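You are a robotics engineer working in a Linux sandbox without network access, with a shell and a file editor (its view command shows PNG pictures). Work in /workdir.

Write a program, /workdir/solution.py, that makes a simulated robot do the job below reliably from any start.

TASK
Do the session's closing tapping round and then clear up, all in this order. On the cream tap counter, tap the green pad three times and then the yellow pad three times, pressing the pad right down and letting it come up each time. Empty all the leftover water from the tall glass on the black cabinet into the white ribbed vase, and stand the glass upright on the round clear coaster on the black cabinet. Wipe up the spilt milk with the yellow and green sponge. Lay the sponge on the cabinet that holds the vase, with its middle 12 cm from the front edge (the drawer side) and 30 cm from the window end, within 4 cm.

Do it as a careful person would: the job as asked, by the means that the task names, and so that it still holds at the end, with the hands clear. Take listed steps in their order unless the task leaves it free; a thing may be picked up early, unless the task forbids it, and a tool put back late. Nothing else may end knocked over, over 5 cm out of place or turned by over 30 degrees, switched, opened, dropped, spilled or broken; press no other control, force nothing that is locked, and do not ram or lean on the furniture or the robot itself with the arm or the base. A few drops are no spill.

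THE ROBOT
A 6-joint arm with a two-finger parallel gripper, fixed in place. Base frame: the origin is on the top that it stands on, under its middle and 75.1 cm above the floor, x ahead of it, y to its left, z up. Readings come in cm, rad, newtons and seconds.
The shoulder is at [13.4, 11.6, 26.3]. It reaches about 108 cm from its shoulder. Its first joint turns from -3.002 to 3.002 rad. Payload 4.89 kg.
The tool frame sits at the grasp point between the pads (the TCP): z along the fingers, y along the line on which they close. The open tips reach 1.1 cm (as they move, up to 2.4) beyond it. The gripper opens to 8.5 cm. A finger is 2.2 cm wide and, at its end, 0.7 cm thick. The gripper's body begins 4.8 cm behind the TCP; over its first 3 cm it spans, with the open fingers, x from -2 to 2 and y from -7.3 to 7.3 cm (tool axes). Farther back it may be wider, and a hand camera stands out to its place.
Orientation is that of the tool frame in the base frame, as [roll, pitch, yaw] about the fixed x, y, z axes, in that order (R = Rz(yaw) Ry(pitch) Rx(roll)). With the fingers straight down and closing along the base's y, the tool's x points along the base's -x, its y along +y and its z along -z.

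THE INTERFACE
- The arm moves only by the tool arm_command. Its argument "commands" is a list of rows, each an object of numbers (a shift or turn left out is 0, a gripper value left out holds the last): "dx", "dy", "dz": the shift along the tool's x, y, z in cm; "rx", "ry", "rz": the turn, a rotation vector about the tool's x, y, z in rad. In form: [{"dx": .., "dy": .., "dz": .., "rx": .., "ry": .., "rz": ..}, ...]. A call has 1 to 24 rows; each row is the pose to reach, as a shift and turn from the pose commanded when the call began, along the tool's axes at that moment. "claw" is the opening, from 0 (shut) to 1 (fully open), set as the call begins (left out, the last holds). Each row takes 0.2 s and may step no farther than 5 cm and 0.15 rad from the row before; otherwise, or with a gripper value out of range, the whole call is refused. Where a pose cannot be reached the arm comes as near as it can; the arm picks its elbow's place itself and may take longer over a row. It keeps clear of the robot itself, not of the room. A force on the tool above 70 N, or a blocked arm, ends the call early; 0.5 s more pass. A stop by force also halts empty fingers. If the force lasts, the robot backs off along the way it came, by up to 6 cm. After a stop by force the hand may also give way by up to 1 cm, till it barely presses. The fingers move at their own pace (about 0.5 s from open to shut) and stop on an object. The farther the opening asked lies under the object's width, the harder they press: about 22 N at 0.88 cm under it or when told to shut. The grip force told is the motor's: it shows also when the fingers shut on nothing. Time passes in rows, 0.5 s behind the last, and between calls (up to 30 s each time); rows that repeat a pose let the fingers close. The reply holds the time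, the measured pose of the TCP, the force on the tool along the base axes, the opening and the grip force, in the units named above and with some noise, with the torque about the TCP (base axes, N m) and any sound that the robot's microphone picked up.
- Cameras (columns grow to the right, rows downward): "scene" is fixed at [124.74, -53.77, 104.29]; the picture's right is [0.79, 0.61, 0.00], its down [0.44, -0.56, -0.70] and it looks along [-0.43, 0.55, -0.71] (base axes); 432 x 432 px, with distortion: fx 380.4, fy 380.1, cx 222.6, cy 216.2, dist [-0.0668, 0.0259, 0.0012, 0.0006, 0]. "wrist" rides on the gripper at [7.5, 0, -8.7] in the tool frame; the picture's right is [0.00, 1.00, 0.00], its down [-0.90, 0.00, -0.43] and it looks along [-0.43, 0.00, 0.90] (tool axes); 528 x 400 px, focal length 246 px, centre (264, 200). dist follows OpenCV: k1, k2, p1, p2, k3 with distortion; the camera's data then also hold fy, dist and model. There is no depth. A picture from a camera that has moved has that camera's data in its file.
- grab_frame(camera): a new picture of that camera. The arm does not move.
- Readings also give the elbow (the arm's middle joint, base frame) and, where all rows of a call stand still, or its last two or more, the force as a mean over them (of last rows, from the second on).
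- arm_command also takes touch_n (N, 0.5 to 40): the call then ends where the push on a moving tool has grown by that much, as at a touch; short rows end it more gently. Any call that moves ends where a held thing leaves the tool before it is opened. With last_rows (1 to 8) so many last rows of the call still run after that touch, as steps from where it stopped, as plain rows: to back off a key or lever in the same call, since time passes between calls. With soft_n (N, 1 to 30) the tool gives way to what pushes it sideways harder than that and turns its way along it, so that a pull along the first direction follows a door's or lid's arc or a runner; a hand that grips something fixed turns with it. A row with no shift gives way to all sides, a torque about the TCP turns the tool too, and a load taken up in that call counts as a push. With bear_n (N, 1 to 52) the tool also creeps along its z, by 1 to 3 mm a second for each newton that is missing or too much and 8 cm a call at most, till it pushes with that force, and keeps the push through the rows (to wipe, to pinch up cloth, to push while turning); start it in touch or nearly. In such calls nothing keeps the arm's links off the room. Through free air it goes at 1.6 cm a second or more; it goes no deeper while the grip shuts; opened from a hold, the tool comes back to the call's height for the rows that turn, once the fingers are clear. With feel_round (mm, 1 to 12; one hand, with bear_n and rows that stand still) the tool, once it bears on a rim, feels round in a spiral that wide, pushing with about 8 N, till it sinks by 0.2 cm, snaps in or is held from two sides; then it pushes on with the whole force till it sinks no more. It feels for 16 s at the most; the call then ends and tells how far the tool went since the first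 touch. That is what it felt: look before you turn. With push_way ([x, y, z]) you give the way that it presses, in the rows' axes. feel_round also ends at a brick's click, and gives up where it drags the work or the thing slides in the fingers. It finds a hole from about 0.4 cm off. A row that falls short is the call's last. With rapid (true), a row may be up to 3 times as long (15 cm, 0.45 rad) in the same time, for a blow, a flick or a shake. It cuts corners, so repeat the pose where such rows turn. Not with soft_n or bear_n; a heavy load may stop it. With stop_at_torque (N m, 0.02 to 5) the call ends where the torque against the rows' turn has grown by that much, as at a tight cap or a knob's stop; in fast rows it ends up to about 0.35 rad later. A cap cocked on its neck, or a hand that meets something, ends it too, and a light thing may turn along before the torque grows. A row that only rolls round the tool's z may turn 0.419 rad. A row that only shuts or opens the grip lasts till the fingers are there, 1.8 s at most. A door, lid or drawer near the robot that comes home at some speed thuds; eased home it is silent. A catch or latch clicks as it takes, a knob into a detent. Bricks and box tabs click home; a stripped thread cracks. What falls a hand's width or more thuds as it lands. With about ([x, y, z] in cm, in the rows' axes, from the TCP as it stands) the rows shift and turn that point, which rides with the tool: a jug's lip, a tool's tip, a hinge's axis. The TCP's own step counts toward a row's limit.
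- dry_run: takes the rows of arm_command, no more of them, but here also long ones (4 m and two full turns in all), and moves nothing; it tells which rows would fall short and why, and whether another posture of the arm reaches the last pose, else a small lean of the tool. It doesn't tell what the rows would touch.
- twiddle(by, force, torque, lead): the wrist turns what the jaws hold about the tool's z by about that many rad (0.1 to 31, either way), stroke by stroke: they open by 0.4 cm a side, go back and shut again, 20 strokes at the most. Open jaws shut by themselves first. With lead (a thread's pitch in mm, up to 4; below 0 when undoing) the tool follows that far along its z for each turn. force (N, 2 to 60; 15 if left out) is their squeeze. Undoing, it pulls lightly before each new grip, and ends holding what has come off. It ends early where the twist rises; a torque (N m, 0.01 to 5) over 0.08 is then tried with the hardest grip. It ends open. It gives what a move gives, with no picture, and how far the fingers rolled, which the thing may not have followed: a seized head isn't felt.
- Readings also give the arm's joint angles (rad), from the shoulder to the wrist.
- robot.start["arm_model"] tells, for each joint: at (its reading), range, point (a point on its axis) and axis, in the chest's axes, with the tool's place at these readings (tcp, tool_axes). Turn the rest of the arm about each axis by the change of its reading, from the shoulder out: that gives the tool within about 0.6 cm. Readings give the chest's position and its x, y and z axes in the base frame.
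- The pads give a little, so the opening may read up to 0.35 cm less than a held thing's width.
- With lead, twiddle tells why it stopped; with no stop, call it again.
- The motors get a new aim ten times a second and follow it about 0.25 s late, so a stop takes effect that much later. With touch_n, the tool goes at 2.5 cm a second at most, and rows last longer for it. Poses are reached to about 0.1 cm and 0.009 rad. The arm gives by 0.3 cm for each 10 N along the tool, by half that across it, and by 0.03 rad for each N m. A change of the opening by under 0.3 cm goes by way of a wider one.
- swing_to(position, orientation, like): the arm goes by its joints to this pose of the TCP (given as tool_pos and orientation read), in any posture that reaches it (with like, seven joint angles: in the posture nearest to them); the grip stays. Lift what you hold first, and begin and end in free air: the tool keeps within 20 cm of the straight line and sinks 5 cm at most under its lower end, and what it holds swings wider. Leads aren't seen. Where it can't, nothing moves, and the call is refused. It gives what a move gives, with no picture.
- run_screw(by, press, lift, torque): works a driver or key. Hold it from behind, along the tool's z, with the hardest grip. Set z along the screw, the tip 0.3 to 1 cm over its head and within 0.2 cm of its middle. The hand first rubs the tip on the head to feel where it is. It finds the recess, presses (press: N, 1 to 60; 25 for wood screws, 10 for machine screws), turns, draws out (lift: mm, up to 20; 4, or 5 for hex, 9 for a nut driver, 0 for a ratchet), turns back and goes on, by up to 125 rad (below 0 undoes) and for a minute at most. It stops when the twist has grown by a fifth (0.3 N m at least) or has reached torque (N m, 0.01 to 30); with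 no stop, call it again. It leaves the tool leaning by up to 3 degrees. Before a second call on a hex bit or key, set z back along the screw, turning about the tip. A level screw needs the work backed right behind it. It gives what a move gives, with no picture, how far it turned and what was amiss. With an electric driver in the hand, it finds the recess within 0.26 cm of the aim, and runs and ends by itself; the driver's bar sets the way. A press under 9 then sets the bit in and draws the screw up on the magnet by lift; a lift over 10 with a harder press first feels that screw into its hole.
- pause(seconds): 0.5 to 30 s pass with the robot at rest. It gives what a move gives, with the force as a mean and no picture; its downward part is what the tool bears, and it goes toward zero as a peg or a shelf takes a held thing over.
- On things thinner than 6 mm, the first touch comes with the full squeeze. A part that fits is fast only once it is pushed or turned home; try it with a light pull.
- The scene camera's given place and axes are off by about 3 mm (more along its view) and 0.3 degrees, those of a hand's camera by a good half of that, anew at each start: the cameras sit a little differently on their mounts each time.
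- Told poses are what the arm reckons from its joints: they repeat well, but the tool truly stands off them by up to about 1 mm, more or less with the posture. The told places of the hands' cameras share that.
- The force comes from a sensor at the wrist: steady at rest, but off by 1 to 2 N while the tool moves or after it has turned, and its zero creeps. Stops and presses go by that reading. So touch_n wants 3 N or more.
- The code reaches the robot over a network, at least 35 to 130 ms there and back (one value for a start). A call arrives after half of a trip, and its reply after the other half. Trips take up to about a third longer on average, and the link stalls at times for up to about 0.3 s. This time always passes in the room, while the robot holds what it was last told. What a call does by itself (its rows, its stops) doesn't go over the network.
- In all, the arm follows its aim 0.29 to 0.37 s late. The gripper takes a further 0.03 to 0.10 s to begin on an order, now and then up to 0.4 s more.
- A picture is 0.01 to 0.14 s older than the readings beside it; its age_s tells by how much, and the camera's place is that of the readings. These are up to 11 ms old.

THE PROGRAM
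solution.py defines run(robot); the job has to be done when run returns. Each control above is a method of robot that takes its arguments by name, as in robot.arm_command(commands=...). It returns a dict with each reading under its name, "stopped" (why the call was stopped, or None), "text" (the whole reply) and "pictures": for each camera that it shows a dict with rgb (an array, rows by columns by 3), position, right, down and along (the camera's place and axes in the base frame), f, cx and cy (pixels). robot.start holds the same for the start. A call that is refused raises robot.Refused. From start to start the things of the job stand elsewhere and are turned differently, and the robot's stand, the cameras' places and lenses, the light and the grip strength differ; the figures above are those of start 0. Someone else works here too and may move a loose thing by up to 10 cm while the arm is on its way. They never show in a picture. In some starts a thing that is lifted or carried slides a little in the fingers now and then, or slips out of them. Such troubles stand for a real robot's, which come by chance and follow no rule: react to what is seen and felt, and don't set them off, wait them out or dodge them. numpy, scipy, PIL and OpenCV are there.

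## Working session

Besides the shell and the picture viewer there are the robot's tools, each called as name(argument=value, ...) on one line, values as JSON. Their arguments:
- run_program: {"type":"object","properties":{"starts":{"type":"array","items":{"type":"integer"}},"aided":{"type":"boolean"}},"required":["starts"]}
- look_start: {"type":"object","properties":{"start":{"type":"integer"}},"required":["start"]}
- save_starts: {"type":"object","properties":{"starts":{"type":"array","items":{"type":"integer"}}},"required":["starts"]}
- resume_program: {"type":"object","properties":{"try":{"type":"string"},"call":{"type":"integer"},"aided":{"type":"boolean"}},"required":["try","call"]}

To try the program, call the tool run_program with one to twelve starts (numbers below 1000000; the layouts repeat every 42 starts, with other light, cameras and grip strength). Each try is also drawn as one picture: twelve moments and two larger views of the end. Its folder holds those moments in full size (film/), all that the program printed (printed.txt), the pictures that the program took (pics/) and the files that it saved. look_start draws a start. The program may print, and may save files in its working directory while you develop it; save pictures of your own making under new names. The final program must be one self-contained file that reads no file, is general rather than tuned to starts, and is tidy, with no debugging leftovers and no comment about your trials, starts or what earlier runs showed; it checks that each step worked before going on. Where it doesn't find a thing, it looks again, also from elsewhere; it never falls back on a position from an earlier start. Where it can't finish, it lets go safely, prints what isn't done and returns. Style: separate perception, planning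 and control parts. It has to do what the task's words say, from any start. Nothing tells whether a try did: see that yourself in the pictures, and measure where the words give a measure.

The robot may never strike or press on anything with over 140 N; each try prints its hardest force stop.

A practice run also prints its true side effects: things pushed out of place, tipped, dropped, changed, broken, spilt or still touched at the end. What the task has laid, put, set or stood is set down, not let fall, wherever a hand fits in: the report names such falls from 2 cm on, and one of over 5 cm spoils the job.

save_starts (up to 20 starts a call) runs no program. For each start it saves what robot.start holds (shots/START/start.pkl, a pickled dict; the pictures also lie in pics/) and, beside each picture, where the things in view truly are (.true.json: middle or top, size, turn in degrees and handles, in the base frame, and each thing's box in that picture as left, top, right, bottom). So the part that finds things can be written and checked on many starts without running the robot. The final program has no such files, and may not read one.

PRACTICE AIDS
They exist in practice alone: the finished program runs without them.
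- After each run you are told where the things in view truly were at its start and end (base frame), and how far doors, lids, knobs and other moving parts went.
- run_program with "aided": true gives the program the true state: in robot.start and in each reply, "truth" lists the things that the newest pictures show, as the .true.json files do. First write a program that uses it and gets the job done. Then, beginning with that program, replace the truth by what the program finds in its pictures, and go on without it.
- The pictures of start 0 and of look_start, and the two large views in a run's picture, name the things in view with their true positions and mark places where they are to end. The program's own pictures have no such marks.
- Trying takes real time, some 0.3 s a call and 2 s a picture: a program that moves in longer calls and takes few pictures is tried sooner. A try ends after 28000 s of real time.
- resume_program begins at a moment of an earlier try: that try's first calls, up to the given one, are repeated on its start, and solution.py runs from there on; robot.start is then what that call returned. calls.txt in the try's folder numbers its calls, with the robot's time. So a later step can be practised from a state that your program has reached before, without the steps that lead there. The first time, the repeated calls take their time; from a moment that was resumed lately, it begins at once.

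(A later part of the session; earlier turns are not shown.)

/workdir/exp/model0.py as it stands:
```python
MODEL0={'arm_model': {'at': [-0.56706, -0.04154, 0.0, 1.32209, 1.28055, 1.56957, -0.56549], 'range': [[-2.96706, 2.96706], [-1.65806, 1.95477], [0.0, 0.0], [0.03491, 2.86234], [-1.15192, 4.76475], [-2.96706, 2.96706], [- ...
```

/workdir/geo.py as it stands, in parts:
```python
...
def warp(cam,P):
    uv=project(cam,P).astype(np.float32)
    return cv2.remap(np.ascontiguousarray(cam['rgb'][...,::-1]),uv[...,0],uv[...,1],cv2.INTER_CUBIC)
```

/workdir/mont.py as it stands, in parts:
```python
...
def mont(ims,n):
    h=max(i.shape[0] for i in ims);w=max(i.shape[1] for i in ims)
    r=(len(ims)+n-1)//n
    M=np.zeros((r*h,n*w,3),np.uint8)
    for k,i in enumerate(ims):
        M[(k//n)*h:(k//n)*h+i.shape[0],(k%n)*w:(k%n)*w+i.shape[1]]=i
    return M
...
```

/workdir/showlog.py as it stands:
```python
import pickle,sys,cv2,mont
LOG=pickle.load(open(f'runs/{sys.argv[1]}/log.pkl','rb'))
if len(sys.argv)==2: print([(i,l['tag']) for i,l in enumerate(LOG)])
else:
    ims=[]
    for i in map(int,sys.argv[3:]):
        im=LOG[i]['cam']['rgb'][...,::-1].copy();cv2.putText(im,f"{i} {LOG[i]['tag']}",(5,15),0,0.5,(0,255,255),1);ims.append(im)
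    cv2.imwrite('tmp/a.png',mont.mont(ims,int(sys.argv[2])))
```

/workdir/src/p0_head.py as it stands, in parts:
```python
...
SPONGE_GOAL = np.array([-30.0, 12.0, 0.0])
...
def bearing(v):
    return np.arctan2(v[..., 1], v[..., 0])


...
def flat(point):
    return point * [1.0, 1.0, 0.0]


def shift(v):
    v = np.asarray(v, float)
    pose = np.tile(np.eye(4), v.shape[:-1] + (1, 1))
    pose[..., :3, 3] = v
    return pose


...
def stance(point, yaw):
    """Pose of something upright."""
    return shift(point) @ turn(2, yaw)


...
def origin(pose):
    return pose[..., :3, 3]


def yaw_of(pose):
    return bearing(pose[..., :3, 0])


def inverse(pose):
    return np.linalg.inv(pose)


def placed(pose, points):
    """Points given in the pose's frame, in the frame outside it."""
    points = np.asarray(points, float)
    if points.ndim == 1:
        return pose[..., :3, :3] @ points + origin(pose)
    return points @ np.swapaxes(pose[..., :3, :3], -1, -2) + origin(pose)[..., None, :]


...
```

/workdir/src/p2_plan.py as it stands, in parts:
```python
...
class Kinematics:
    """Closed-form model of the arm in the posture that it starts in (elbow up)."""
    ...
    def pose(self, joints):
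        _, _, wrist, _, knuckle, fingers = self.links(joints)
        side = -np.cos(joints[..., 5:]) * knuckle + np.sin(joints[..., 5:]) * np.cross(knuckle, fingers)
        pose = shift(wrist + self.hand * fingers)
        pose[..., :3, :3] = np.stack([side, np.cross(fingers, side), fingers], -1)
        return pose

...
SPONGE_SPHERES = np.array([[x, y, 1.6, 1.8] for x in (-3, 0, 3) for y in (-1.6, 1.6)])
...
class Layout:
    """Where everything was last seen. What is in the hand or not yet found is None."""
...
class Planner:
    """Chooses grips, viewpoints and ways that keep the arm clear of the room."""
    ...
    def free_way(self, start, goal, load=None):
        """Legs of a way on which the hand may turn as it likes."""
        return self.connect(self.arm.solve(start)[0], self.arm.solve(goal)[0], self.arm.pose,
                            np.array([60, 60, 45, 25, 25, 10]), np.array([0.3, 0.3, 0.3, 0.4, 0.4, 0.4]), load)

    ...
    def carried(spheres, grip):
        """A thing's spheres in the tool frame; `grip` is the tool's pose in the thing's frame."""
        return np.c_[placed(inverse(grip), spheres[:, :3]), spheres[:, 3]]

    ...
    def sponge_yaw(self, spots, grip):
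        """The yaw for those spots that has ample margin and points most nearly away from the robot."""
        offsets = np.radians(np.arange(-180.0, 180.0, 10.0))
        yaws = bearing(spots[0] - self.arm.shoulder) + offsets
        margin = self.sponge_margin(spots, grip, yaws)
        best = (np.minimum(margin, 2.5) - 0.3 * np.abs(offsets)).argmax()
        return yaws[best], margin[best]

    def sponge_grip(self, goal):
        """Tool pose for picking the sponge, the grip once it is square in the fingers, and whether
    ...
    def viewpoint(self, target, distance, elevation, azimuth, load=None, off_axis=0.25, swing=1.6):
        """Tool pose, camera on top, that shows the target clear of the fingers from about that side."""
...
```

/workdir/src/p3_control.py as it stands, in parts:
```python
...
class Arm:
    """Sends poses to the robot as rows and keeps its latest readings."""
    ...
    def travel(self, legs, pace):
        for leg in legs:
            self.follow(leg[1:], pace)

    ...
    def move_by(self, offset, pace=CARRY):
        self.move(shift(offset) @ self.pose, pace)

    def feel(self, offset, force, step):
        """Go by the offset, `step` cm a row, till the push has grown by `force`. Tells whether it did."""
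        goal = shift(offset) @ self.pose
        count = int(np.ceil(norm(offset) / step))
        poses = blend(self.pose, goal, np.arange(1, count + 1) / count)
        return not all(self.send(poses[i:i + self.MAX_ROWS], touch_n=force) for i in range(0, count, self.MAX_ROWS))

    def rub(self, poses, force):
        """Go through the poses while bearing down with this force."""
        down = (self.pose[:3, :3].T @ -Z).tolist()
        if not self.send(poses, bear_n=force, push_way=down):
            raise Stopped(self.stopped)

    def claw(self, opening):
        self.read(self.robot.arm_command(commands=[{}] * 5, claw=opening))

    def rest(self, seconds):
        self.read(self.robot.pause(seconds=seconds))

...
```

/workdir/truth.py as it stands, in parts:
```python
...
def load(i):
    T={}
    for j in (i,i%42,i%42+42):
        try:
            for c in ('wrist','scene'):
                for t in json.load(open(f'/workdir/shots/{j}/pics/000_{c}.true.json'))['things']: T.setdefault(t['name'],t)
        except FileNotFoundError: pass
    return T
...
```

resume_program(try="008_start0", call=53, aided=true)

```text
start 0: the program ran to its end; ended at 132 s after 18 calls; force stops 0; side effects: sponge was laid on the spill, not wiped over it; picture: runs/009_start0/film.png
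truly, at the start (base frame, cm): green tapping pad middle [45.9, -4.0, 4.3], slid to -0.0 (shut 0.0, open 0.6); yellow tapping pad middle [52.9, -4.0, 4.3], slid to -0.0 (shut 0.0, open 0.6); tall glass middle [86.4, 16.8, 7.9], turned -34.0 degrees; ribbed vase middle [104.4, 17.9, 13.6], turned 0.0 degrees; glass coaster middle [52.7, 23.7, 0.5], turned 66.0 degrees; sponge middle [103.0, -4.0, 1.6]; right cabinet top top [82.9, 13.0, 0.0], turned 0.0 degrees
truly, at the end (base frame, cm): green tapping pad middle [45.9, -4.0, 4.3], slid to -0.0 (shut 0.0, open 0.6); yellow tapping pad middle [52.9, -4.0, 4.3], slid to -0.0 (shut 0.0, open 0.6); tall glass middle [86.2, 16.9, 7.9], turned -33.0 degrees; ribbed vase middle [104.4, 17.9, 13.6], turned 0.0 degrees; glass coaster middle [52.7, 23.7, 0.5], turned 66.0 degrees; sponge middle [103.0, -4.0, 1.6]; right cabinet top top [82.9, 13.0, 0.0], turned 0.0 degrees; red tapping pad middle [59.9, -4.0, 4.3], slid to -0.0 (shut 0.0, open 0.6); right cabinet upper drawer middle [82.9, 7.0, -22.7], slid to 0.0 (shut 0.0, open 40.0)
truly, parts that move: green tapping pad slides from 0 (shut) to 6 (open) mm: -0 at the start, -0 to 5.9 on the way, -0 at the end; yellow tapping pad slides from 0 (shut) to 6 (open) mm: -0 at the start, -0 to 5.3 on the way, -0 at the end; counter pointer turns from 0 (shut) to 243 (open) degrees: 0 at the start, 0 to 72.9 on the way, 72.9 at the end; zero button slides from 0 (shut) to 6 (open) mm: -0 at the start, -0 to -0 on the way, -0 at the end; red tapping pad slides from 0 (shut) to 6 (open) mm: -0 at the start, -0 to -0 on the way, -0 at the end; right cabinet upper drawer slides from 0 (shut) to 400 (open) mm: 0 at the start, 0 to 0 on the way, 0 at the end
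dict_keys(['stopped', 'text', 'clock', 'tool_pos', 'orientation', 'force', 'wrist_torque', 'finger_gap', 'grip_force', 'joint angles', 'elbow', 'chest position', 'chest axes', 'taken', 'truth', 'pictures', 'arm_model'])
[104.4  17.9   0. ]
```

```bash
cd /workdir; python3 showlog.py 009_start0; python3 showlog.py 009_start0 2 1 2 4 5
```

```text
[(0, 's'), (1, 'poured'), (2, 'poured'), (3, 'a'), (4, 'b'), (5, 'puddle')]
```

View /workdir/tmp/a.png

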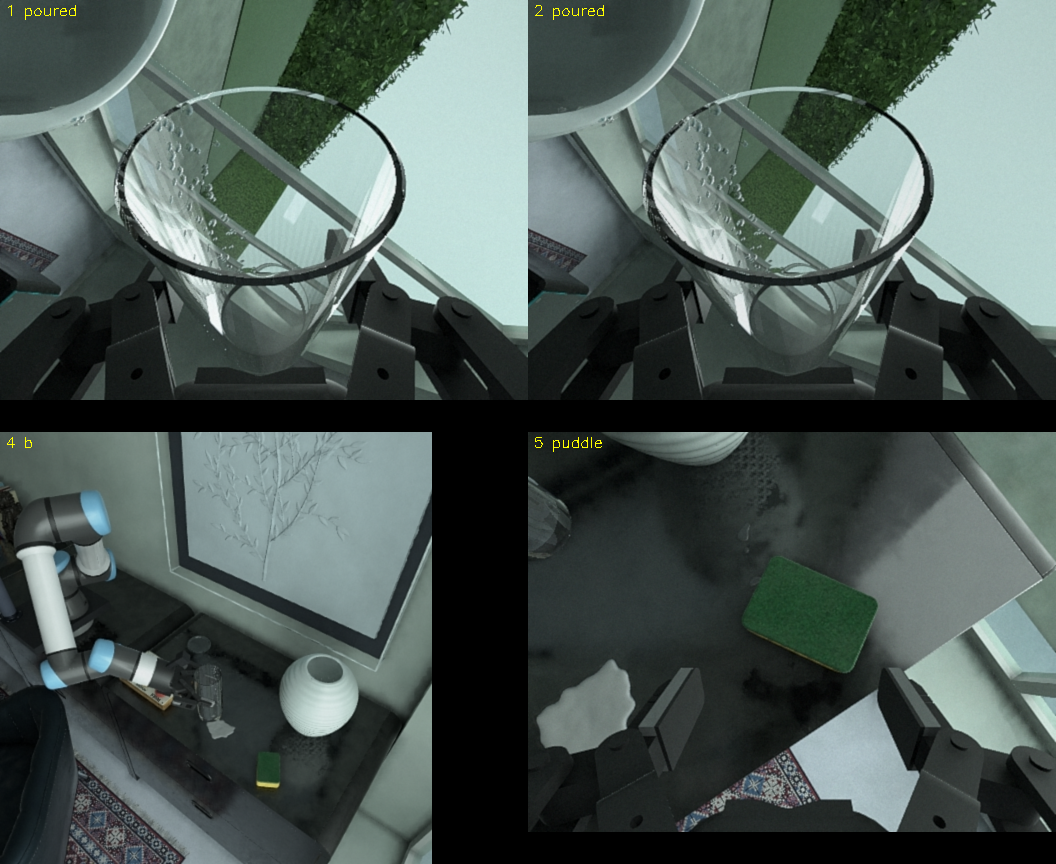

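```bash
cd /workdir; (cat src/p0_head.py src/p2_plan.py src/p3_control.py exp/model0.py exp/pour.py; echo "START,ROWS=54,10") > solution.py
```

```text
(no output)
```

resume_program(try="008_start0", call=53, aided=true)

```text
start 0: the program ran to its end; ended at 131 s after 18 calls; force stops 0; side effects: sponge was laid on the spill, not wiped over it; picture: runs/010_start0/film.png
truly, at the start (base frame, cm): green tapping pad middle [45.9, -4.0, 4.3], slid to -0.0 (shut 0.0, open 0.6); yellow tapping pad middle [52.9, -4.0, 4.3], slid to -0.0 (shut 0.0, open 0.6); tall glass middle [86.4, 16.8, 7.9], turned -34.0 degrees; ribbed vase middle [104.4, 17.9, 13.6], turned 0.0 degrees; glass coaster middle [52.7, 23.7, 0.5], turned 66.0 degrees; sponge middle [103.0, -4.0, 1.6]; right cabinet top top [82.9, 13.0, 0.0], turned 0.0 degrees
truly, at the end (base frame, cm): green tapping pad middle [45.9, -4.0, 4.3], slid to -0.0 (shut 0.0, open 0.6); yellow tapping pad middle [52.9, -4.0, 4.3], slid to -0.0 (shut 0.0, open 0.6); tall glass middle [86.3, 16.7, 7.9], turned -32.0 degrees; ribbed vase middle [104.4, 17.9, 13.6], turned 0.0 degrees; glass coaster middle [52.7, 23.7, 0.5], turned 66.0 degrees; sponge middle [103.0, -4.0, 1.6]; right cabinet top top [82.9, 13.0, 0.0], turned 0.0 degrees; red tapping pad middle [59.9, -4.0, 4.3], slid to -0.0 (shut 0.0, open 0.6); right cabinet upper drawer middle [82.9, 7.0, -22.7], slid to 0.0 (shut 0.0, open 40.0)
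truly, parts that move: green tapping pad slides from 0 (shut) to 6 (open) mm: -0 at the start, -0 to -0 on the way, -0 at the end; yellow tapping pad slides from 0 (shut) to 6 (open) mm: -0 at the start, -0 to -0 on the way, -0 at the end; red tapping pad slides from 0 (shut) to 6 (open) mm: -0 at the start, -0 to -0 on the way, -0 at the end; zero button slides from 0 (shut) to 6 (open) mm: -0 at the start, -0 to -0 on the way, -0 at the end; right cabinet upper drawer slides from 0 (shut) to 400 (open) mm: 0 at the start, 0 to 0 on the way, 0 at the end
dict_keys(['stopped', 'text', 'clock', 'tool_pos', 'orientation', 'force', 'wrist_torque', 'finger_gap', 'grip_force', 'joint angles', 'elbow', 'chest position', 'chest axes', 'taken', 'truth', 'pictures', 'arm_model'])
[104.4  17.9   0. ]
```

```bash
cd /workdir; python3 - <<'E'
import pickle,numpy as np,cv2,geo,mont,glob
c,R=geo.cab(0)
u,v=np.meshgrid(np.arange(2,36,0.06),np.arange(8,-22,-0.06))
P=c+np.stack([u,v,0*u],-1)@R.T
ims=[]
for r,i in (('008_start0',23),('009_start0',5),('010_start0',5)):
    LOG=pickle.load(open(f'runs/{r}/log.pkl','rb'))
    im=geo.warp(LOG[i]['cam'],P);im=np.clip(im.astype(float)*2.5,0,255).astype(np.uint8);cv2.putText(im,r,(5,15),0,0.5,(0,255,255),1);ims.append(im)
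ims.append(LOG[1]['cam']['rgb'][...,::-1])
cv2.imwrite('tmp/a.png',mont.mont(ims,2))
E
```

```text
(no output)
```

View /workdir/tmp/a.png

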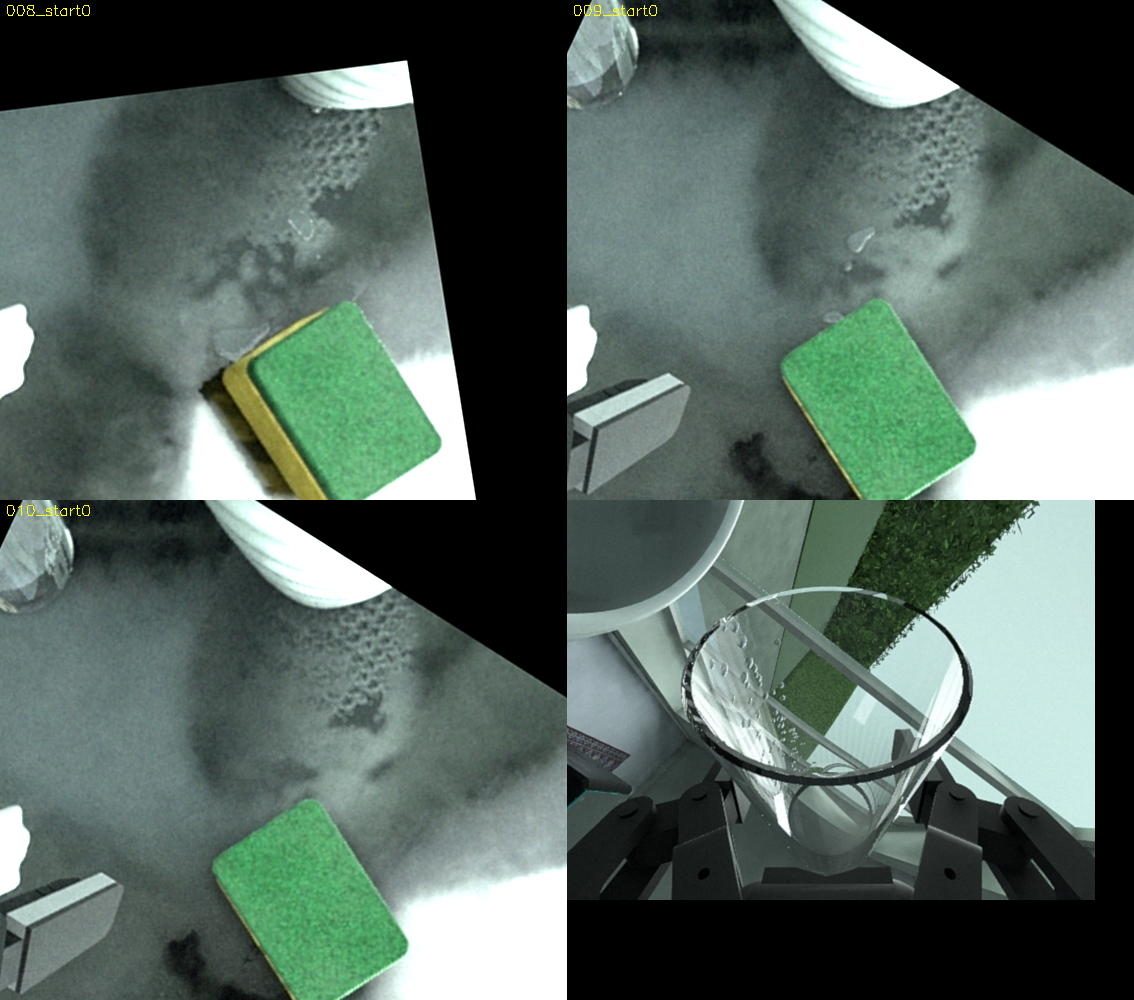

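```bash
cd /workdir; ls runs/010_start0 runs/010_start0/film; python3 - <<'E'
import pickle,numpy as np,cv2,geo,mont,glob
ims=[]
for r in ('009_start0','010_start0'):
    LOG=pickle.load(open(f'runs/{r}/log.pkl','rb'))
    im=LOG[4]['cam']['rgb'][180:380,230:432,::-1];im=np.clip(im.astype(float)*1.6,0,255).astype(np.uint8);ims.append(cv2.resize(im,None,fx=3.5,fy=3.5,interpolation=cv2.INTER_CUBIC))
    im=LOG[3]['cam']['rgb'][...,::-1];ims.append(cv2.resize(im,None,fx=1.4,fy=1.4,interpolation=cv2.INTER_CUBIC))
cv2.imwrite('tmp/a.png',mont.mont(ims,2))
E
```

```text
runs/010_start0:
calls.txt
film
film.png
log.pkl
pics
printed.txt
solution.py

runs/010_start0/film:
00_99s.png
01_100s.png
02_100s.png
03_105s.png
04_113s.png
05_113s.png
06_119s.png
07_119s.png
08_119s.png
09_127s.png
10_127s.png
11_131s.png
```

View /workdir/tmp/a.png

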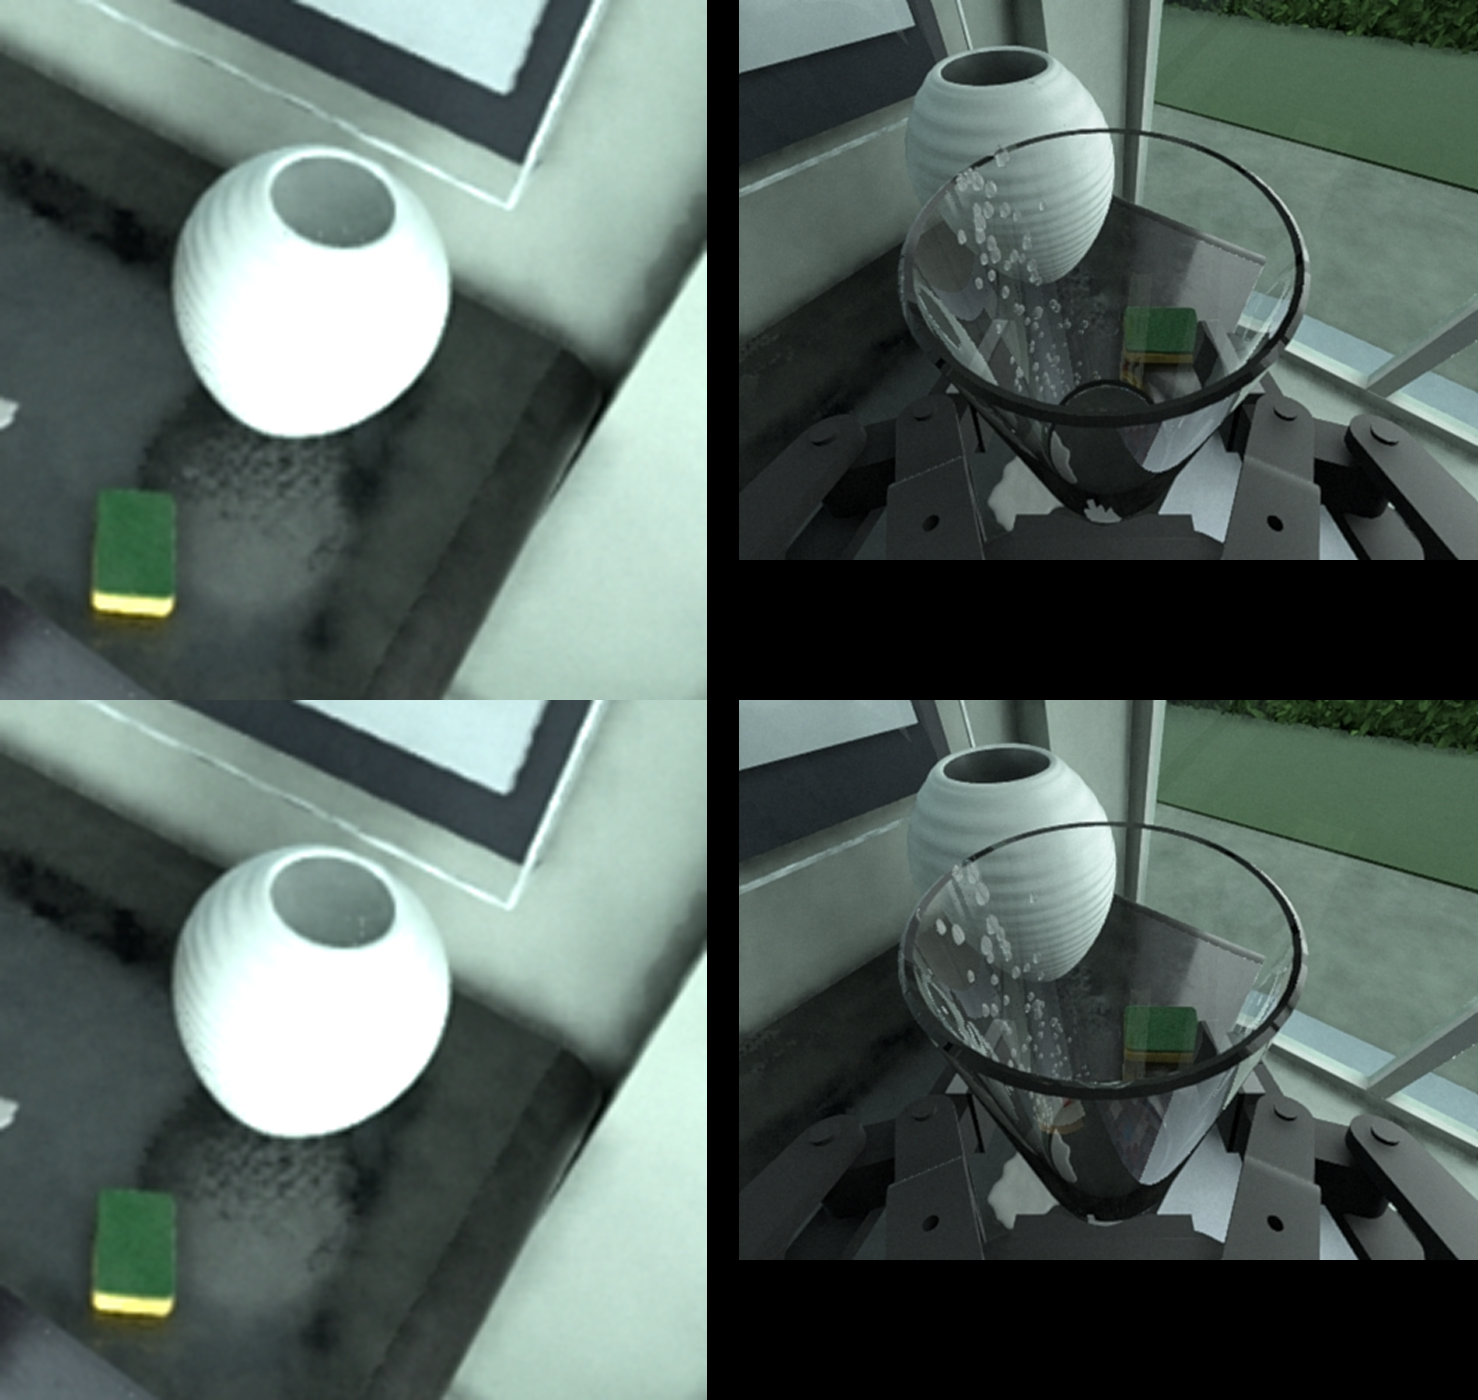

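```bash
cd /workdir; sed -n 76,110p runs/008_start0/calls.txt | tr '\n' ';'; cat > exp/sponge.py <<'E'
import pickle
class Picture:
    def __init__(s,d): s.d=d
LOG=[]
def run(robot):
    A=Arm(robot);K=Kinematics(MODEL0);L=Layout();P=Planner(K,L);T={}
    def upd(rep):
        for t in rep.get('truth',[]): T[t['name']]=t
    rd=A.read
    def read(rep): rd(rep);upd(rep);A.rep=rep
    A.read=read;read(robot.start)
    def snap(tag,cam='wrist'):
        rep=robot.grab_frame(camera=cam);upd(rep);LOG.append(dict(tag=tag,cam=rep['pictures'][cam],truth=dict(T),pose=A.pose.copy(),gap=A.gap))
    def show(tag): print(tag,'t',A.rep['clock'],origin(A.pose).round(2),'F',A.force,'gap',A.gap,A.rep['grip_force'],(A.stopped or '')[:30],T['sponge']['centre'],T['sponge']['top_z'],placed(inverse(A.pose),T['sponge']['centre']).round(1))
    g=lambda n:flat(np.array(T[n]['centre']))
    snap('s','scene');A.rest(0.5)
    c=T['right cabinet top'];L.cabinet=stance(c['top'],np.radians(c['yaw']))@shift([46,-26,0]);yaw=yaw_of(L.cabinet)
    L.vase=g('ribbed vase');L.glass=g('tall glass');L.counter=stance(g('yellow tapping pad'),yaw)@shift([0,4,0])
    k=np.array(T['sponge']['corners'])[:,:2];L.sponge=stance(g('sponge'),bearing(max([k[1]-k[0],k[2]-k[1]],key=np.linalg.norm)))
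    def go(pose,load=None): A.travel(P.free_way(A.pose,pose,load),A.FAST)
    goal=placed(L.cabinet,SPONGE_GOAL);milk=placed(L.cabinet,[-46,12,0])
    try:
        pick,grip,square=P.sponge_grip(goal);pick=shift(DZ*Z)@pick;grip=shift(DZ*Z)@grip;go(shift(6*Z)@pick)
        print(A.feel(-6*Z,4,0.5));show('down')
        for o in OPEN: A.claw(o);show(f'claw{o}')
        A.move_by(5*Z);snap('held');show('lift')
        L.sponge=None;load=P.carried(SPONGE_SPHERES,grip);wy,m=P.sponge_yaw([milk+d for d in (0*X,7*X,-7*X,4*Y,-4*Y)],grip)
        F=stance(milk,wy)
        for rep in range(2):
            go(F@shift([-7,-2,4])@grip,load);A.move_by(-3*Z);print(A.feel(-2.5*Z,3,0.15));show('touch');z=A.pose[2,3]-grip[2,3]
            for k,y in enumerate((-2,2)):
                xs=np.linspace(-7,7,15)*(-1)**k
                A.rub(F@shift([[x,y,z] for x in xs])@grip,FORCE);snap('w');show('wipe');z=A.pose[2,3]-grip[2,3]
            A.move_by(5*Z);py,m=P.sponge_yaw([goal],grip);go(stance(goal+4*Z,py)@grip,load);snap('wiped','scene');show('up')
        A.move_by(-3*Z);print(A.feel(-2.5*Z,3,0.15));show('lay');A.claw(1);A.move_by(7*Z);snap('laid');show('laid')
        go(P.viewpoint(milk,28,1.35,yaw+1.3));snap('end');go(P.viewpoint(milk,48,1.0,yaw+0.3));snap('end','scene');A.rest(20);snap('end','scene');print(placed(inverse(L.cabinet),g('sponge')))
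    finally:
        pickle.dump(LOG,open('log.pkl','wb'))
E
(cat src/p0_head.py src/p2_plan.py src/p3_control.py exp/model0.py exp/sponge.py; echo "DZ,OPEN,FORCE=-0.3,(0.65,0.55,0.45),5") > solution.py
```

```text
76 151.1 s arm_command;77 153.9 s arm_command;78 154.0 s grab_frame;79 154.1 s grab_frame;80 156.7 s arm_command;81 158.7 s arm_command;82 158.8 s grab_frame;83 163.6 s arm_command;84 163.7 s grab_frame;85 166.8 s arm_command;86 168.9 s arm_command;87 171.0 s arm_command;88 171.1 s grab_frame;89 174.1 s arm_command;90 175.6 s arm_command;91 176.9 s arm_command;92 180.6 s arm_command;93 180.7 s grab_frame;94 184.4 s arm_command;95 184.5 s grab_frame;96 188.1 s arm_command;97 188.2 s grab_frame;98 189.7 s arm_command;99 192.2 s arm_command;100 192.3 s grab_frame;101 192.4 s grab_frame;102 193.8 s arm_command;103 195.4 s arm_command;104 198.6 s arm_command;105 200.3 s arm_command;106 204.3 s arm_command;107 204.4 s grab_frame;
```

resume_program(try="008_start0", call=82, aided=true)

```text
start 0: the program ran to its end; ended at 244 s after 40 calls; force stops 0; side effects: coaster was pushed out of place; picture: runs/011_start0/film.png
truly, at the start (base frame, cm): green tapping pad middle [45.9, -4.0, 4.3], slid to -0.0 (shut 0.0, open 0.6); yellow tapping pad middle [52.9, -4.0, 4.3], slid to -0.0 (shut 0.0, open 0.6); tall glass middle [86.4, 16.8, 7.9], turned -34.0 degrees; ribbed vase middle [104.4, 17.9, 13.6], turned 0.0 degrees; glass coaster middle [52.7, 23.7, 0.5], turned 66.0 degrees; sponge middle [103.0, -4.0, 1.6]; right cabinet top top [82.9, 13.0, 0.0], turned 0.0 degrees
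truly, at the end (base frame, cm): green tapping pad middle [45.9, -4.0, 4.3], slid to -0.0 (shut 0.0, open 0.6); yellow tapping pad middle [52.9, -4.0, 4.3], slid to -0.0 (shut 0.0, open 0.6); tall glass middle [52.5, 23.5, 8.1], turned -43.0 degrees; ribbed vase middle [104.4, 17.9, 13.6], turned 0.0 degrees; glass coaster middle [56.2, 30.7, 0.5], turned 74.0 degrees; sponge middle [99.1, -0.8, 1.6]; right cabinet top top [82.9, 13.0, 0.0], turned 0.0 degrees; red tapping pad middle [59.9, -4.0, 4.3], slid to -0.0 (shut 0.0, open 0.6); zero button middle [58.2, 2.8, 4.2], slid to -0.0 (shut 0.0, open 0.6)
truly, parts that move: green tapping pad slides from 0 (shut) to 6 (open) mm: -0 at the start, -0 to -0 on the way, -0 at the end; yellow tapping pad slides from 0 (shut) to 6 (open) mm: -0 at the start, -0 to -0 on the way, -0 at the end; red tapping pad slides from 0 (shut) to 6 (open) mm: -0 at the start, -0 to -0 on the way, -0 at the end; zero button slides from 0 (shut) to 6 (open) mm: -0 at the start, -0 to -0 on the way, -0 at the end; right cabinet upper drawer slides from 0 (shut) to 400 (open) mm: 0 at the start, 0 to 0 on the way, 0 at the end
False
down t 166.4 [103.03  -3.98   2.64] F [0.6 0.2 0.5] gap 8.52 0.0  [103.0, -4.0, 1.6] 3.2 [ 0.4 -0.   1. ]
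claw0.65 t 168.2 [103.04  -3.94   2.8 ] F [0.5 0.5 3. ] gap 5.71 4.6  [103.1, -4.0, 1.6] 3.2 [0.4 0.  1.1]
claw0.55 t 170.1 [103.01  -3.91   2.88] F [0.2 0.7 4.1] gap 4.92 6.5  [103.2, -4.0, 1.6] 3.2 [0.3 0.1 1.3]
claw0.45 t 172.0 [103.02  -3.89   2.96] F [0.2 0.9 5.8] gap 4.24 9.1  [103.2, -4.0, 1.6] 3.2 [0.3 0.1 1.3]
lift t 173.4 [103.01  -3.99   7.65] F [0.4 0.2 0. ] gap 4.15 6.9  [103.2, -4.1, 5.8] 7.7 [0.5 0.1 1.8]
True
touch t 179.8 [76.28  2.03  3.26] F [-0.7 -0.2  1.1] gap 4.2 7.9 stopped in row 6: the force on [76.5, 1.9, 1.7] 3.3 [0.4 0.  1.5]
wipe t 183.5 [86.86 -7.03  2.9 ] F [-2.5  2.1  4.1] gap 4.24 8.5  [87.0, -7.0, 1.6] 3.3 [0.4 0.1 1.2]
wipe t 187.2 [79.07  4.94  2.81] F [ 2.8 -2.6  5.9] gap 4.24 8.3  [79.4, 4.7, 1.6] 3.4 [0.1 0.  1.3]
up t 191.7 [98.96 -1.01  6.73] F [ 0.5  0.4 -1. ] gap 4.15 7.0  [99.3, -0.9, 4.9] 6.8 [0.4 0.1 1.8]
True
touch t 197.8 [76.3   2.1   3.25] F [-0.1  0.6  1.4] gap 4.2 7.7 stopped in row 6: the force on [76.5, 2.0, 1.7] 3.3 [0.4 0.1 1.5]
wipe t 201.5 [86.89 -7.14  2.93] F [-2.2  2.5  4.2] gap 4.24 8.0  [87.0, -7.2, 1.6] 3.3 [0.4 0.  1.3]
wipe t 205.3 [79.07  4.95  2.81] F [ 2.5 -2.9  5.7] gap 4.24 7.7  [79.4, 4.7, 1.6] 3.4 [0.1 0.  1.3]
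up t 209.8 [98.94 -0.99  6.74] F [ 0.6  0.1 -0.2] gap 4.15 6.9  [99.3, -0.9, 4.9] 6.8 [0.4 0.1 1.8]
True
lay t 213.2 [98.94 -0.96  3.32] F [0.1 0.1 1.4] gap 4.2 7.5 stopped in row 6: the force on [99.3, -0.9, 1.7] 3.3 [0.3 0.1 1.6]
laid t 216.9 [98.89 -0.96 10.28] F [ 0.1  0.  -0.8] gap 8.47 0.2  [99.1, -0.8, 1.6] 3.2 [3.1 0.2 8.1]
[-29.8  12.2   0. ]
```

```bash
cd /workdir; python3 showlog.py 011_start0; python3 showlog.py 011_start0 4 1 2 3 4 5 6 7 8 9 10 11
```

```text
[(0, 's'), (1, 'held'), (2, 'w'), (3, 'w'), (4, 'wiped'), (5, 'w'), (6, 'w'), (7, 'wiped'), (8, 'laid'), (9, 'end'), (10, 'end'), (11, 'end')]
```

View /workdir/tmp/a.png

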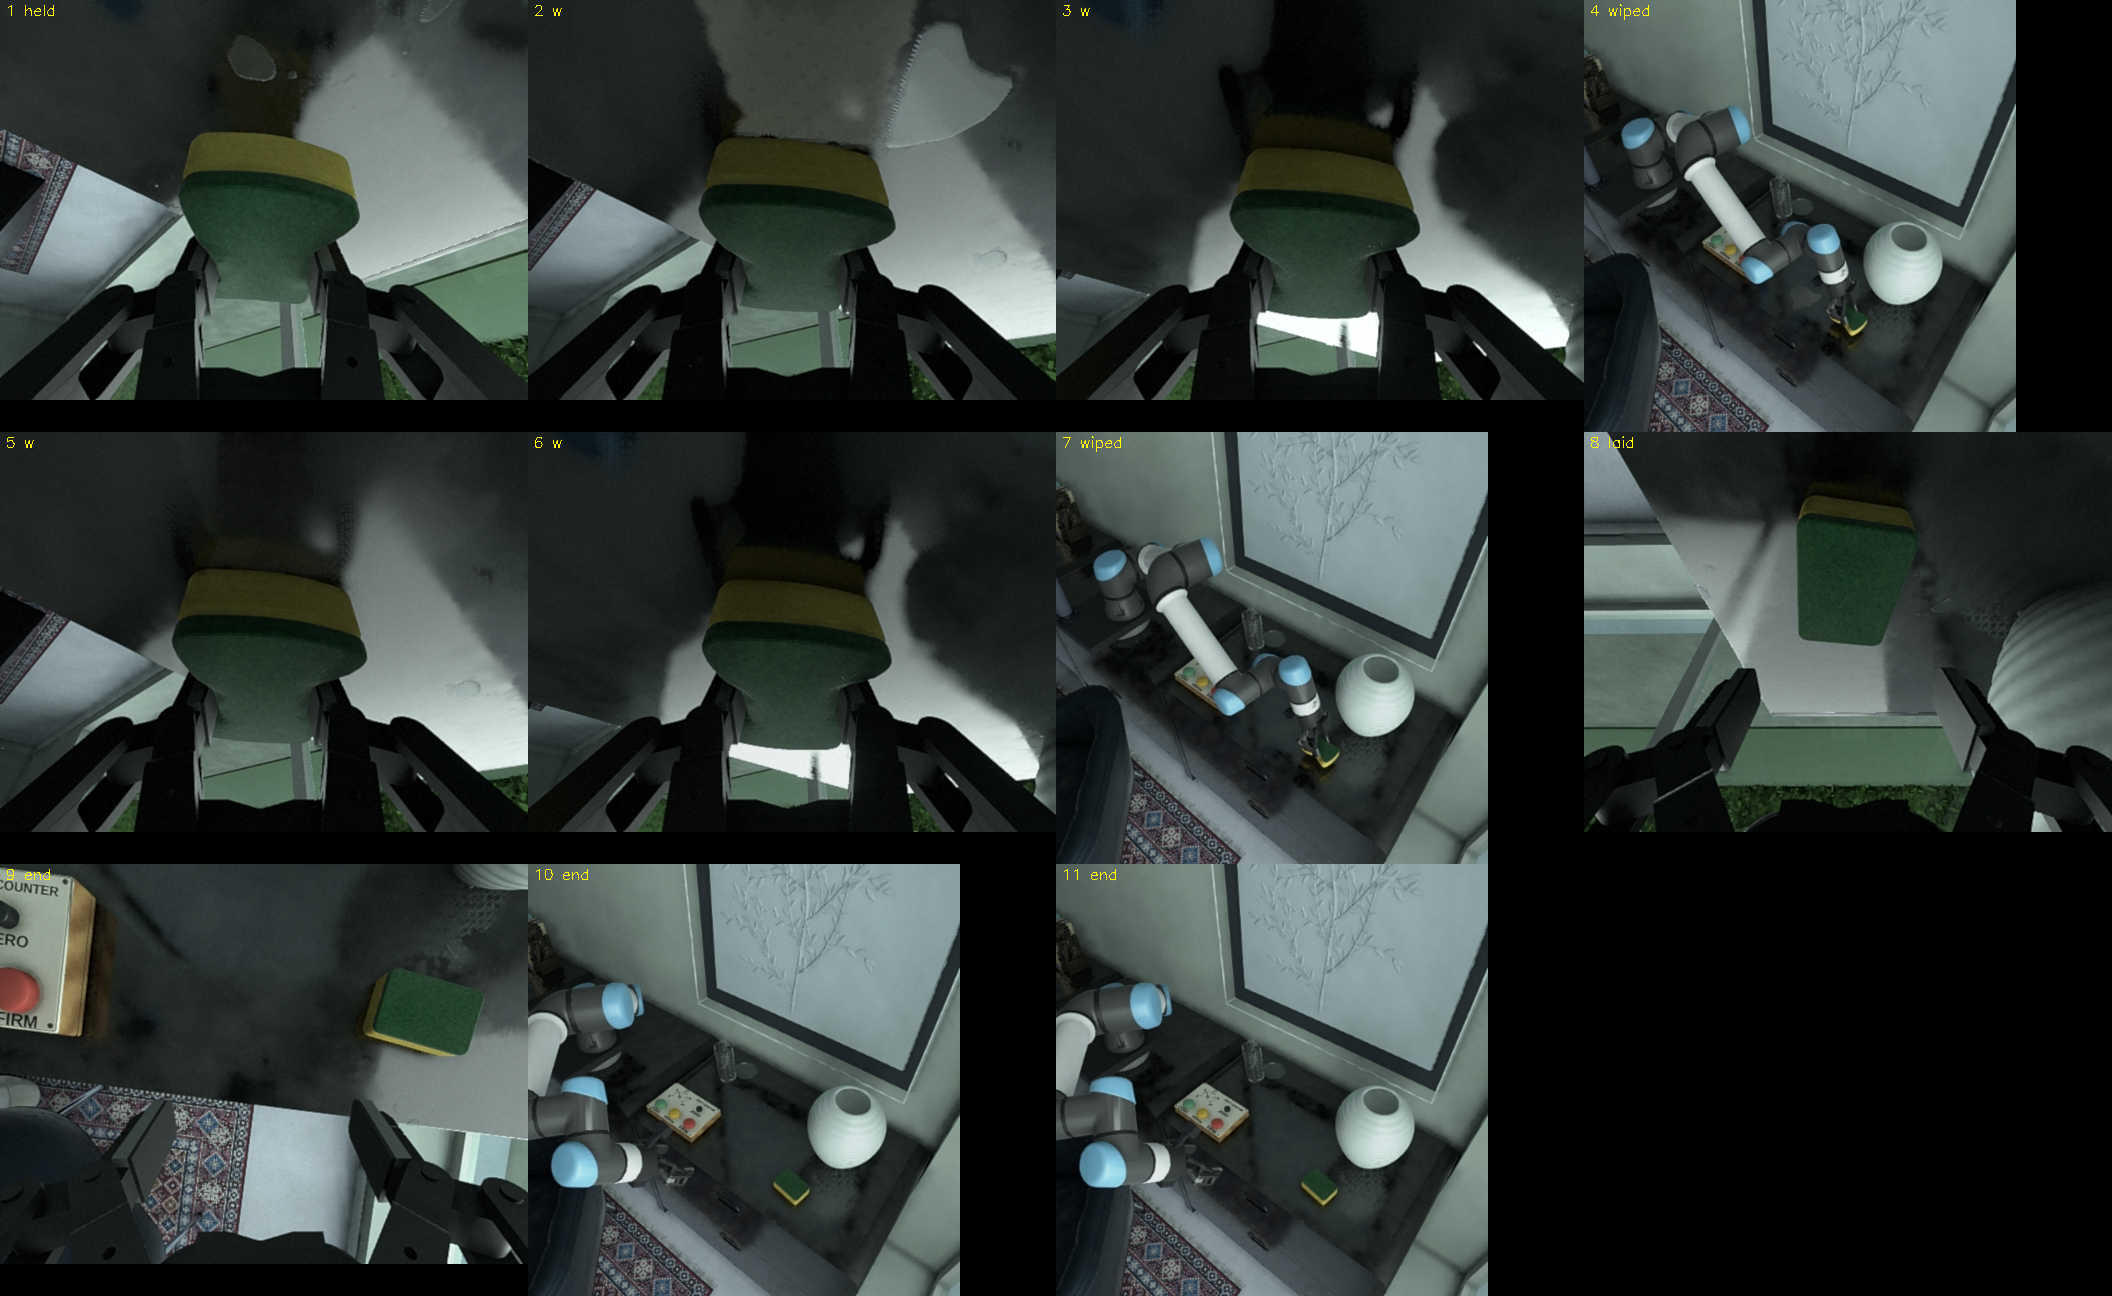

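```bash
cd /workdir; ls runs/011_start0/film; head -5 runs/011_start0/calls.txt; python3 - <<'E'
import pickle,numpy as np,cv2,mont
LOG=pickle.load(open('runs/011_start0/log.pkl','rb'))
for l in LOG: print(l['tag'],l['truth'].get('glass coaster'),l['truth'].get('tall glass'))
L8=pickle.load(open('runs/008_start0/log.pkl','rb'))
ims=[]
for l in (L8[24],LOG[0],LOG[4],LOG[10]):
    im=l['cam']['rgb'][150:270,140:280,::-1];im=np.clip(im.astype(float)*2,0,255).astype(np.uint8);ims.append(cv2.resize(im,None,fx=3.5,fy=3.5,interpolation=cv2.INTER_CUBIC))
cv2.imwrite('tmp/a.png',mont.mont(ims,4))
E
```

```text
00_99s.png
01_116s.png
02_124s.png
03_143s.png
04_157s.png
05_166s.png
06_187s.png
07_192s.png
08_210s.png
09_223s.png
10_244s.png
11_244s.png
1 4.8 s arm_command
2 8.4 s arm_command
3 8.5 s grab_frame
4 14.5 s arm_command
5 14.6 s grab_frame
s {'name': 'glass coaster', 'centre': [56.2, 30.7, 0.5], 'size': [9.1, 9.1, 0.9], 'yaw': 74.0, 'tilt': 0, 'foot_top_z': [0.0, 0.9]} {'name': 'tall glass', 'centre': [52.5, 23.5, 8.1], 'size': [6.9, 6.8, 15.8], 'yaw': -43.0, 'tilt': 5, 'foot_top_z': [-0.1, 16.3]}
held {'name': 'glass coaster', 'centre': [56.2, 30.7, 0.5], 'size': [9.1, 9.1, 0.9], 'yaw': 74.0, 'tilt': 0, 'foot_top_z': [0.0, 0.9]} {'name': 'tall glass', 'centre': [52.5, 23.5, 8.1], 'size': [6.9, 6.8, 15.8], 'yaw': -43.0, 'tilt': 5, 'foot_top_z': [-0.1, 16.3]}
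w {'name': 'glass coaster', 'centre': [56.2, 30.7, 0.5], 'size': [9.1, 9.1, 0.9], 'yaw': 74.0, 'tilt': 0, 'foot_top_z': [0.0, 0.9]} {'name': 'tall glass', 'centre': [52.5, 23.5, 8.1], 'size': [6.9, 6.8, 15.8], 'yaw': -43.0, 'tilt': 5, 'foot_top_z': [-0.1, 16.3]}
w {'name': 'glass coaster', 'centre': [56.2, 30.7, 0.5], 'size': [9.1, 9.1, 0.9], 'yaw': 74.0, 'tilt': 0, 'foot_top_z': [0.0, 0.9]} {'name': 'tall glass', 'centre': [52.5, 23.5, 8.1], 'size': [6.9, 6.8, 15.8], 'yaw': -43.0, 'tilt': 5, 'foot_top_z': [-0.1, 16.3]}
wiped {'name': 'glass coaster', 'centre': [56.2, 30.7, 0.5], 'size': [9.1, 9.1, 0.9], 'yaw': 74.0, 'tilt': 0, 'foot_top_z': [0.0, 0.9]} {'name': 'tall glass', 'centre': [52.5, 23.5, 8.1], 'size': [6.9, 6.8, 15.8], 'yaw': -43.0, 'tilt': 5, 'foot_top_z': [-0.1, 16.3]}
w {'name': 'glass coaster', 'centre': [56.2, 30.7, 0.5], 'size': [9.1, 9.1, 0.9], 'yaw': 74.0, 'tilt': 0, 'foot_top_z': [0.0, 0.9]} {'name': 'tall glass', 'centre': [52.5, 23.5, 8.1], 'size': [6.9, 6.8, 15.8], 'yaw': -43.0, 'tilt': 5, 'foot_top_z': [-0.1, 16.3]}
w {'name': 'glass coaster', 'centre': [56.2, 30.7, 0.5], 'size': [9.1, 9.1, 0.9], 'yaw': 74.0, 'tilt': 0, 'foot_top_z': [0.0, 0.9]} {'name': 'tall glass', 'centre': [52.5, 23.5, 8.1], 'size': [6.9, 6.8, 15.8], 'yaw': -43.0, 'tilt': 5, 'foot_top_z': [-0.1, 16.3]}
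wiped {'name': 'glass coaster', 'centre': [56.2, 30.7, 0.5], 'size': [9.1, 9.1, 0.9], 'yaw': 74.0, 'tilt': 0, 'foot_top_z': [0.0, 0.9]} {'name': 'tall glass', 'centre': [52.5, 23.5, 8.1], 'size': [6.9, 6.8, 15.8], 'yaw': -43.0, 'tilt': 5, 'foot_top_z': [-0.1, 16.3]}
laid {'name': 'glass coaster', 'centre': [56.2, 30.7, 0.5], 'size': [9.1, 9.1, 0.9], 'yaw': 74.0, 'tilt': 0, 'foot_top_z': [0.0, 0.9]} {'name': 'tall glass', 'centre': [52.5, 23.5, 8.1], 'size': [6.9, 6.8, 15.8], 'yaw': -43.0, 'tilt': 5, 'foot_top_z': [-0.1, 16.3]}
end {'name': 'glass coaster', 'centre': [56.2, 30.7, 0.5], 'size': [9.1, 9.1, 0.9], 'yaw': 74.0, 'tilt': 0, 'foot_top_z': [0.0, 0.9]} {'name': 'tall glass', 'centre': [52.5, 23.5, 8.1], 'size': [6.9, 6.8, 15.8], 'yaw': -43.0, 'tilt': 5, 'foot_top_z': [-0.1, 16.3]}
end {'name': 'glass coaster', 'centre': [56.2, 30.7, 0.5], 'size': [9.1, 9.1, 0.9], 'yaw': 74.0, 'tilt': 0, 'foot_top_z': [0.0, 0.9]} {'name': 'tall glass', 'centre': [52.5, 23.5, 8.1], 'size': [6.9, 6.8, 15.8], 'yaw': -43.0, 'tilt': 5, 'foot_top_z': [-0.1, 16.3]}
end {'name': 'glass coaster', 'centre': [56.2, 30.7, 0.5], 'size': [9.1, 9.1, 0.9], 'yaw': 74.0, 'tilt': 0, 'foot_top_z': [0.0, 0.9]} {'name': 'tall glass', 'centre': [52.5, 23.5, 8.1], 'size': [6.9, 6.8, 15.8], 'yaw': -43.0, 'tilt': 5, 'foot_top_z': [-0.1, 16.3]}
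```

View /workdir/tmp/a.png

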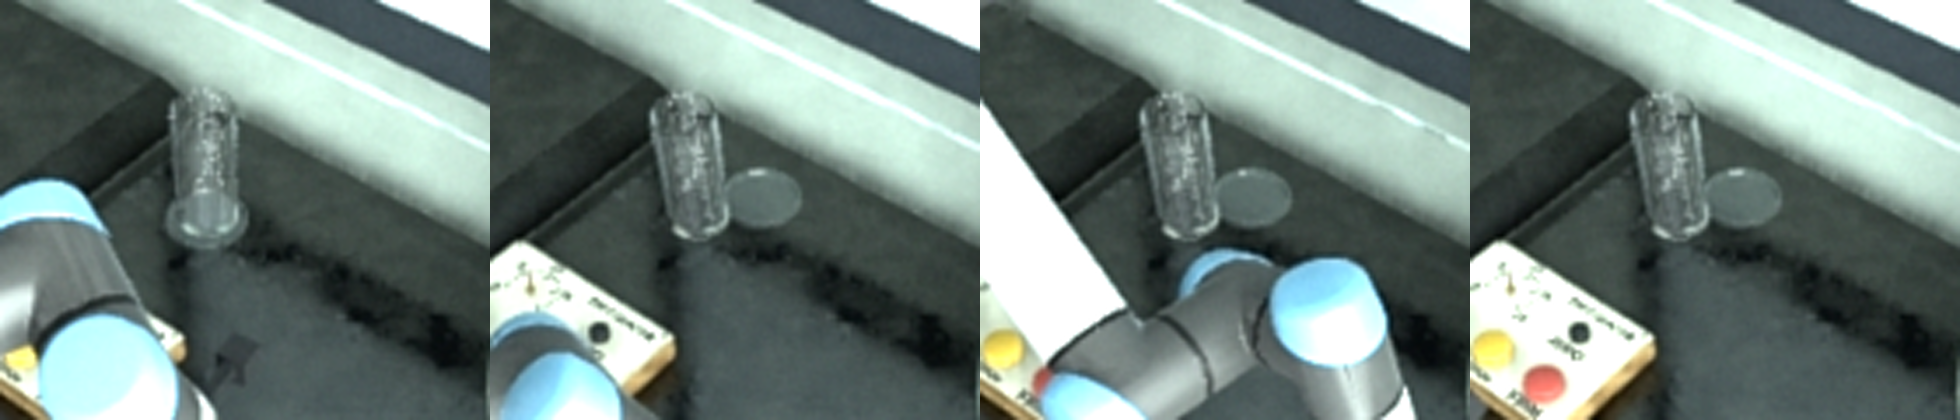

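```bash
cd /workdir; sed -n 50,83p runs/011_start0/calls.txt | tr '\n' ';'; python3 - <<'E'
import cv2,mont,glob
ims=[cv2.imread(f) for f in sorted(glob.glob('runs/011_start0/film/*'))[:5]]+[cv2.imread('runs/008_start0/film/07_135s.png')]
print([i.shape for i in ims])
cv2.imwrite('tmp/a.png',mont.mont(ims,3))
E
```

```text
50 93.2 s grab_frame;51 95.3 s pause;52 99.4 s arm_command;53 99.5 s grab_frame;54 103.8 s arm_command;55 107.4 s arm_command;56 107.5 s grab_frame;57 107.6 s grab_frame;58 111.5 s arm_command;59 116.3 s arm_command;60 119.9 s pause;61 120.1 s grab_frame;62 123.8 s arm_command;63 127.5 s arm_command;64 129.6 s pause;65 129.6 s grab_frame;66 135.2 s arm_command;67 135.3 s grab_frame;68 135.4 s grab_frame;69 136.8 s arm_command;70 139.7 s arm_command;71 140.8 s arm_command;72 142.6 s arm_command;73 145.1 s arm_command;74 147.1 s arm_command;75 147.1 s grab_frame;76 149.6 s arm_command;77 152.4 s arm_command;78 152.5 s grab_frame;79 152.6 s grab_frame;80 155.2 s arm_command;81 157.2 s arm_command;82 157.3 s grab_frame;83 157.4 s grab_frame;[(400, 640, 3), (400, 640, 3), (400, 640, 3), (400, 640, 3), (400, 640, 3), (400, 640, 3)]
```

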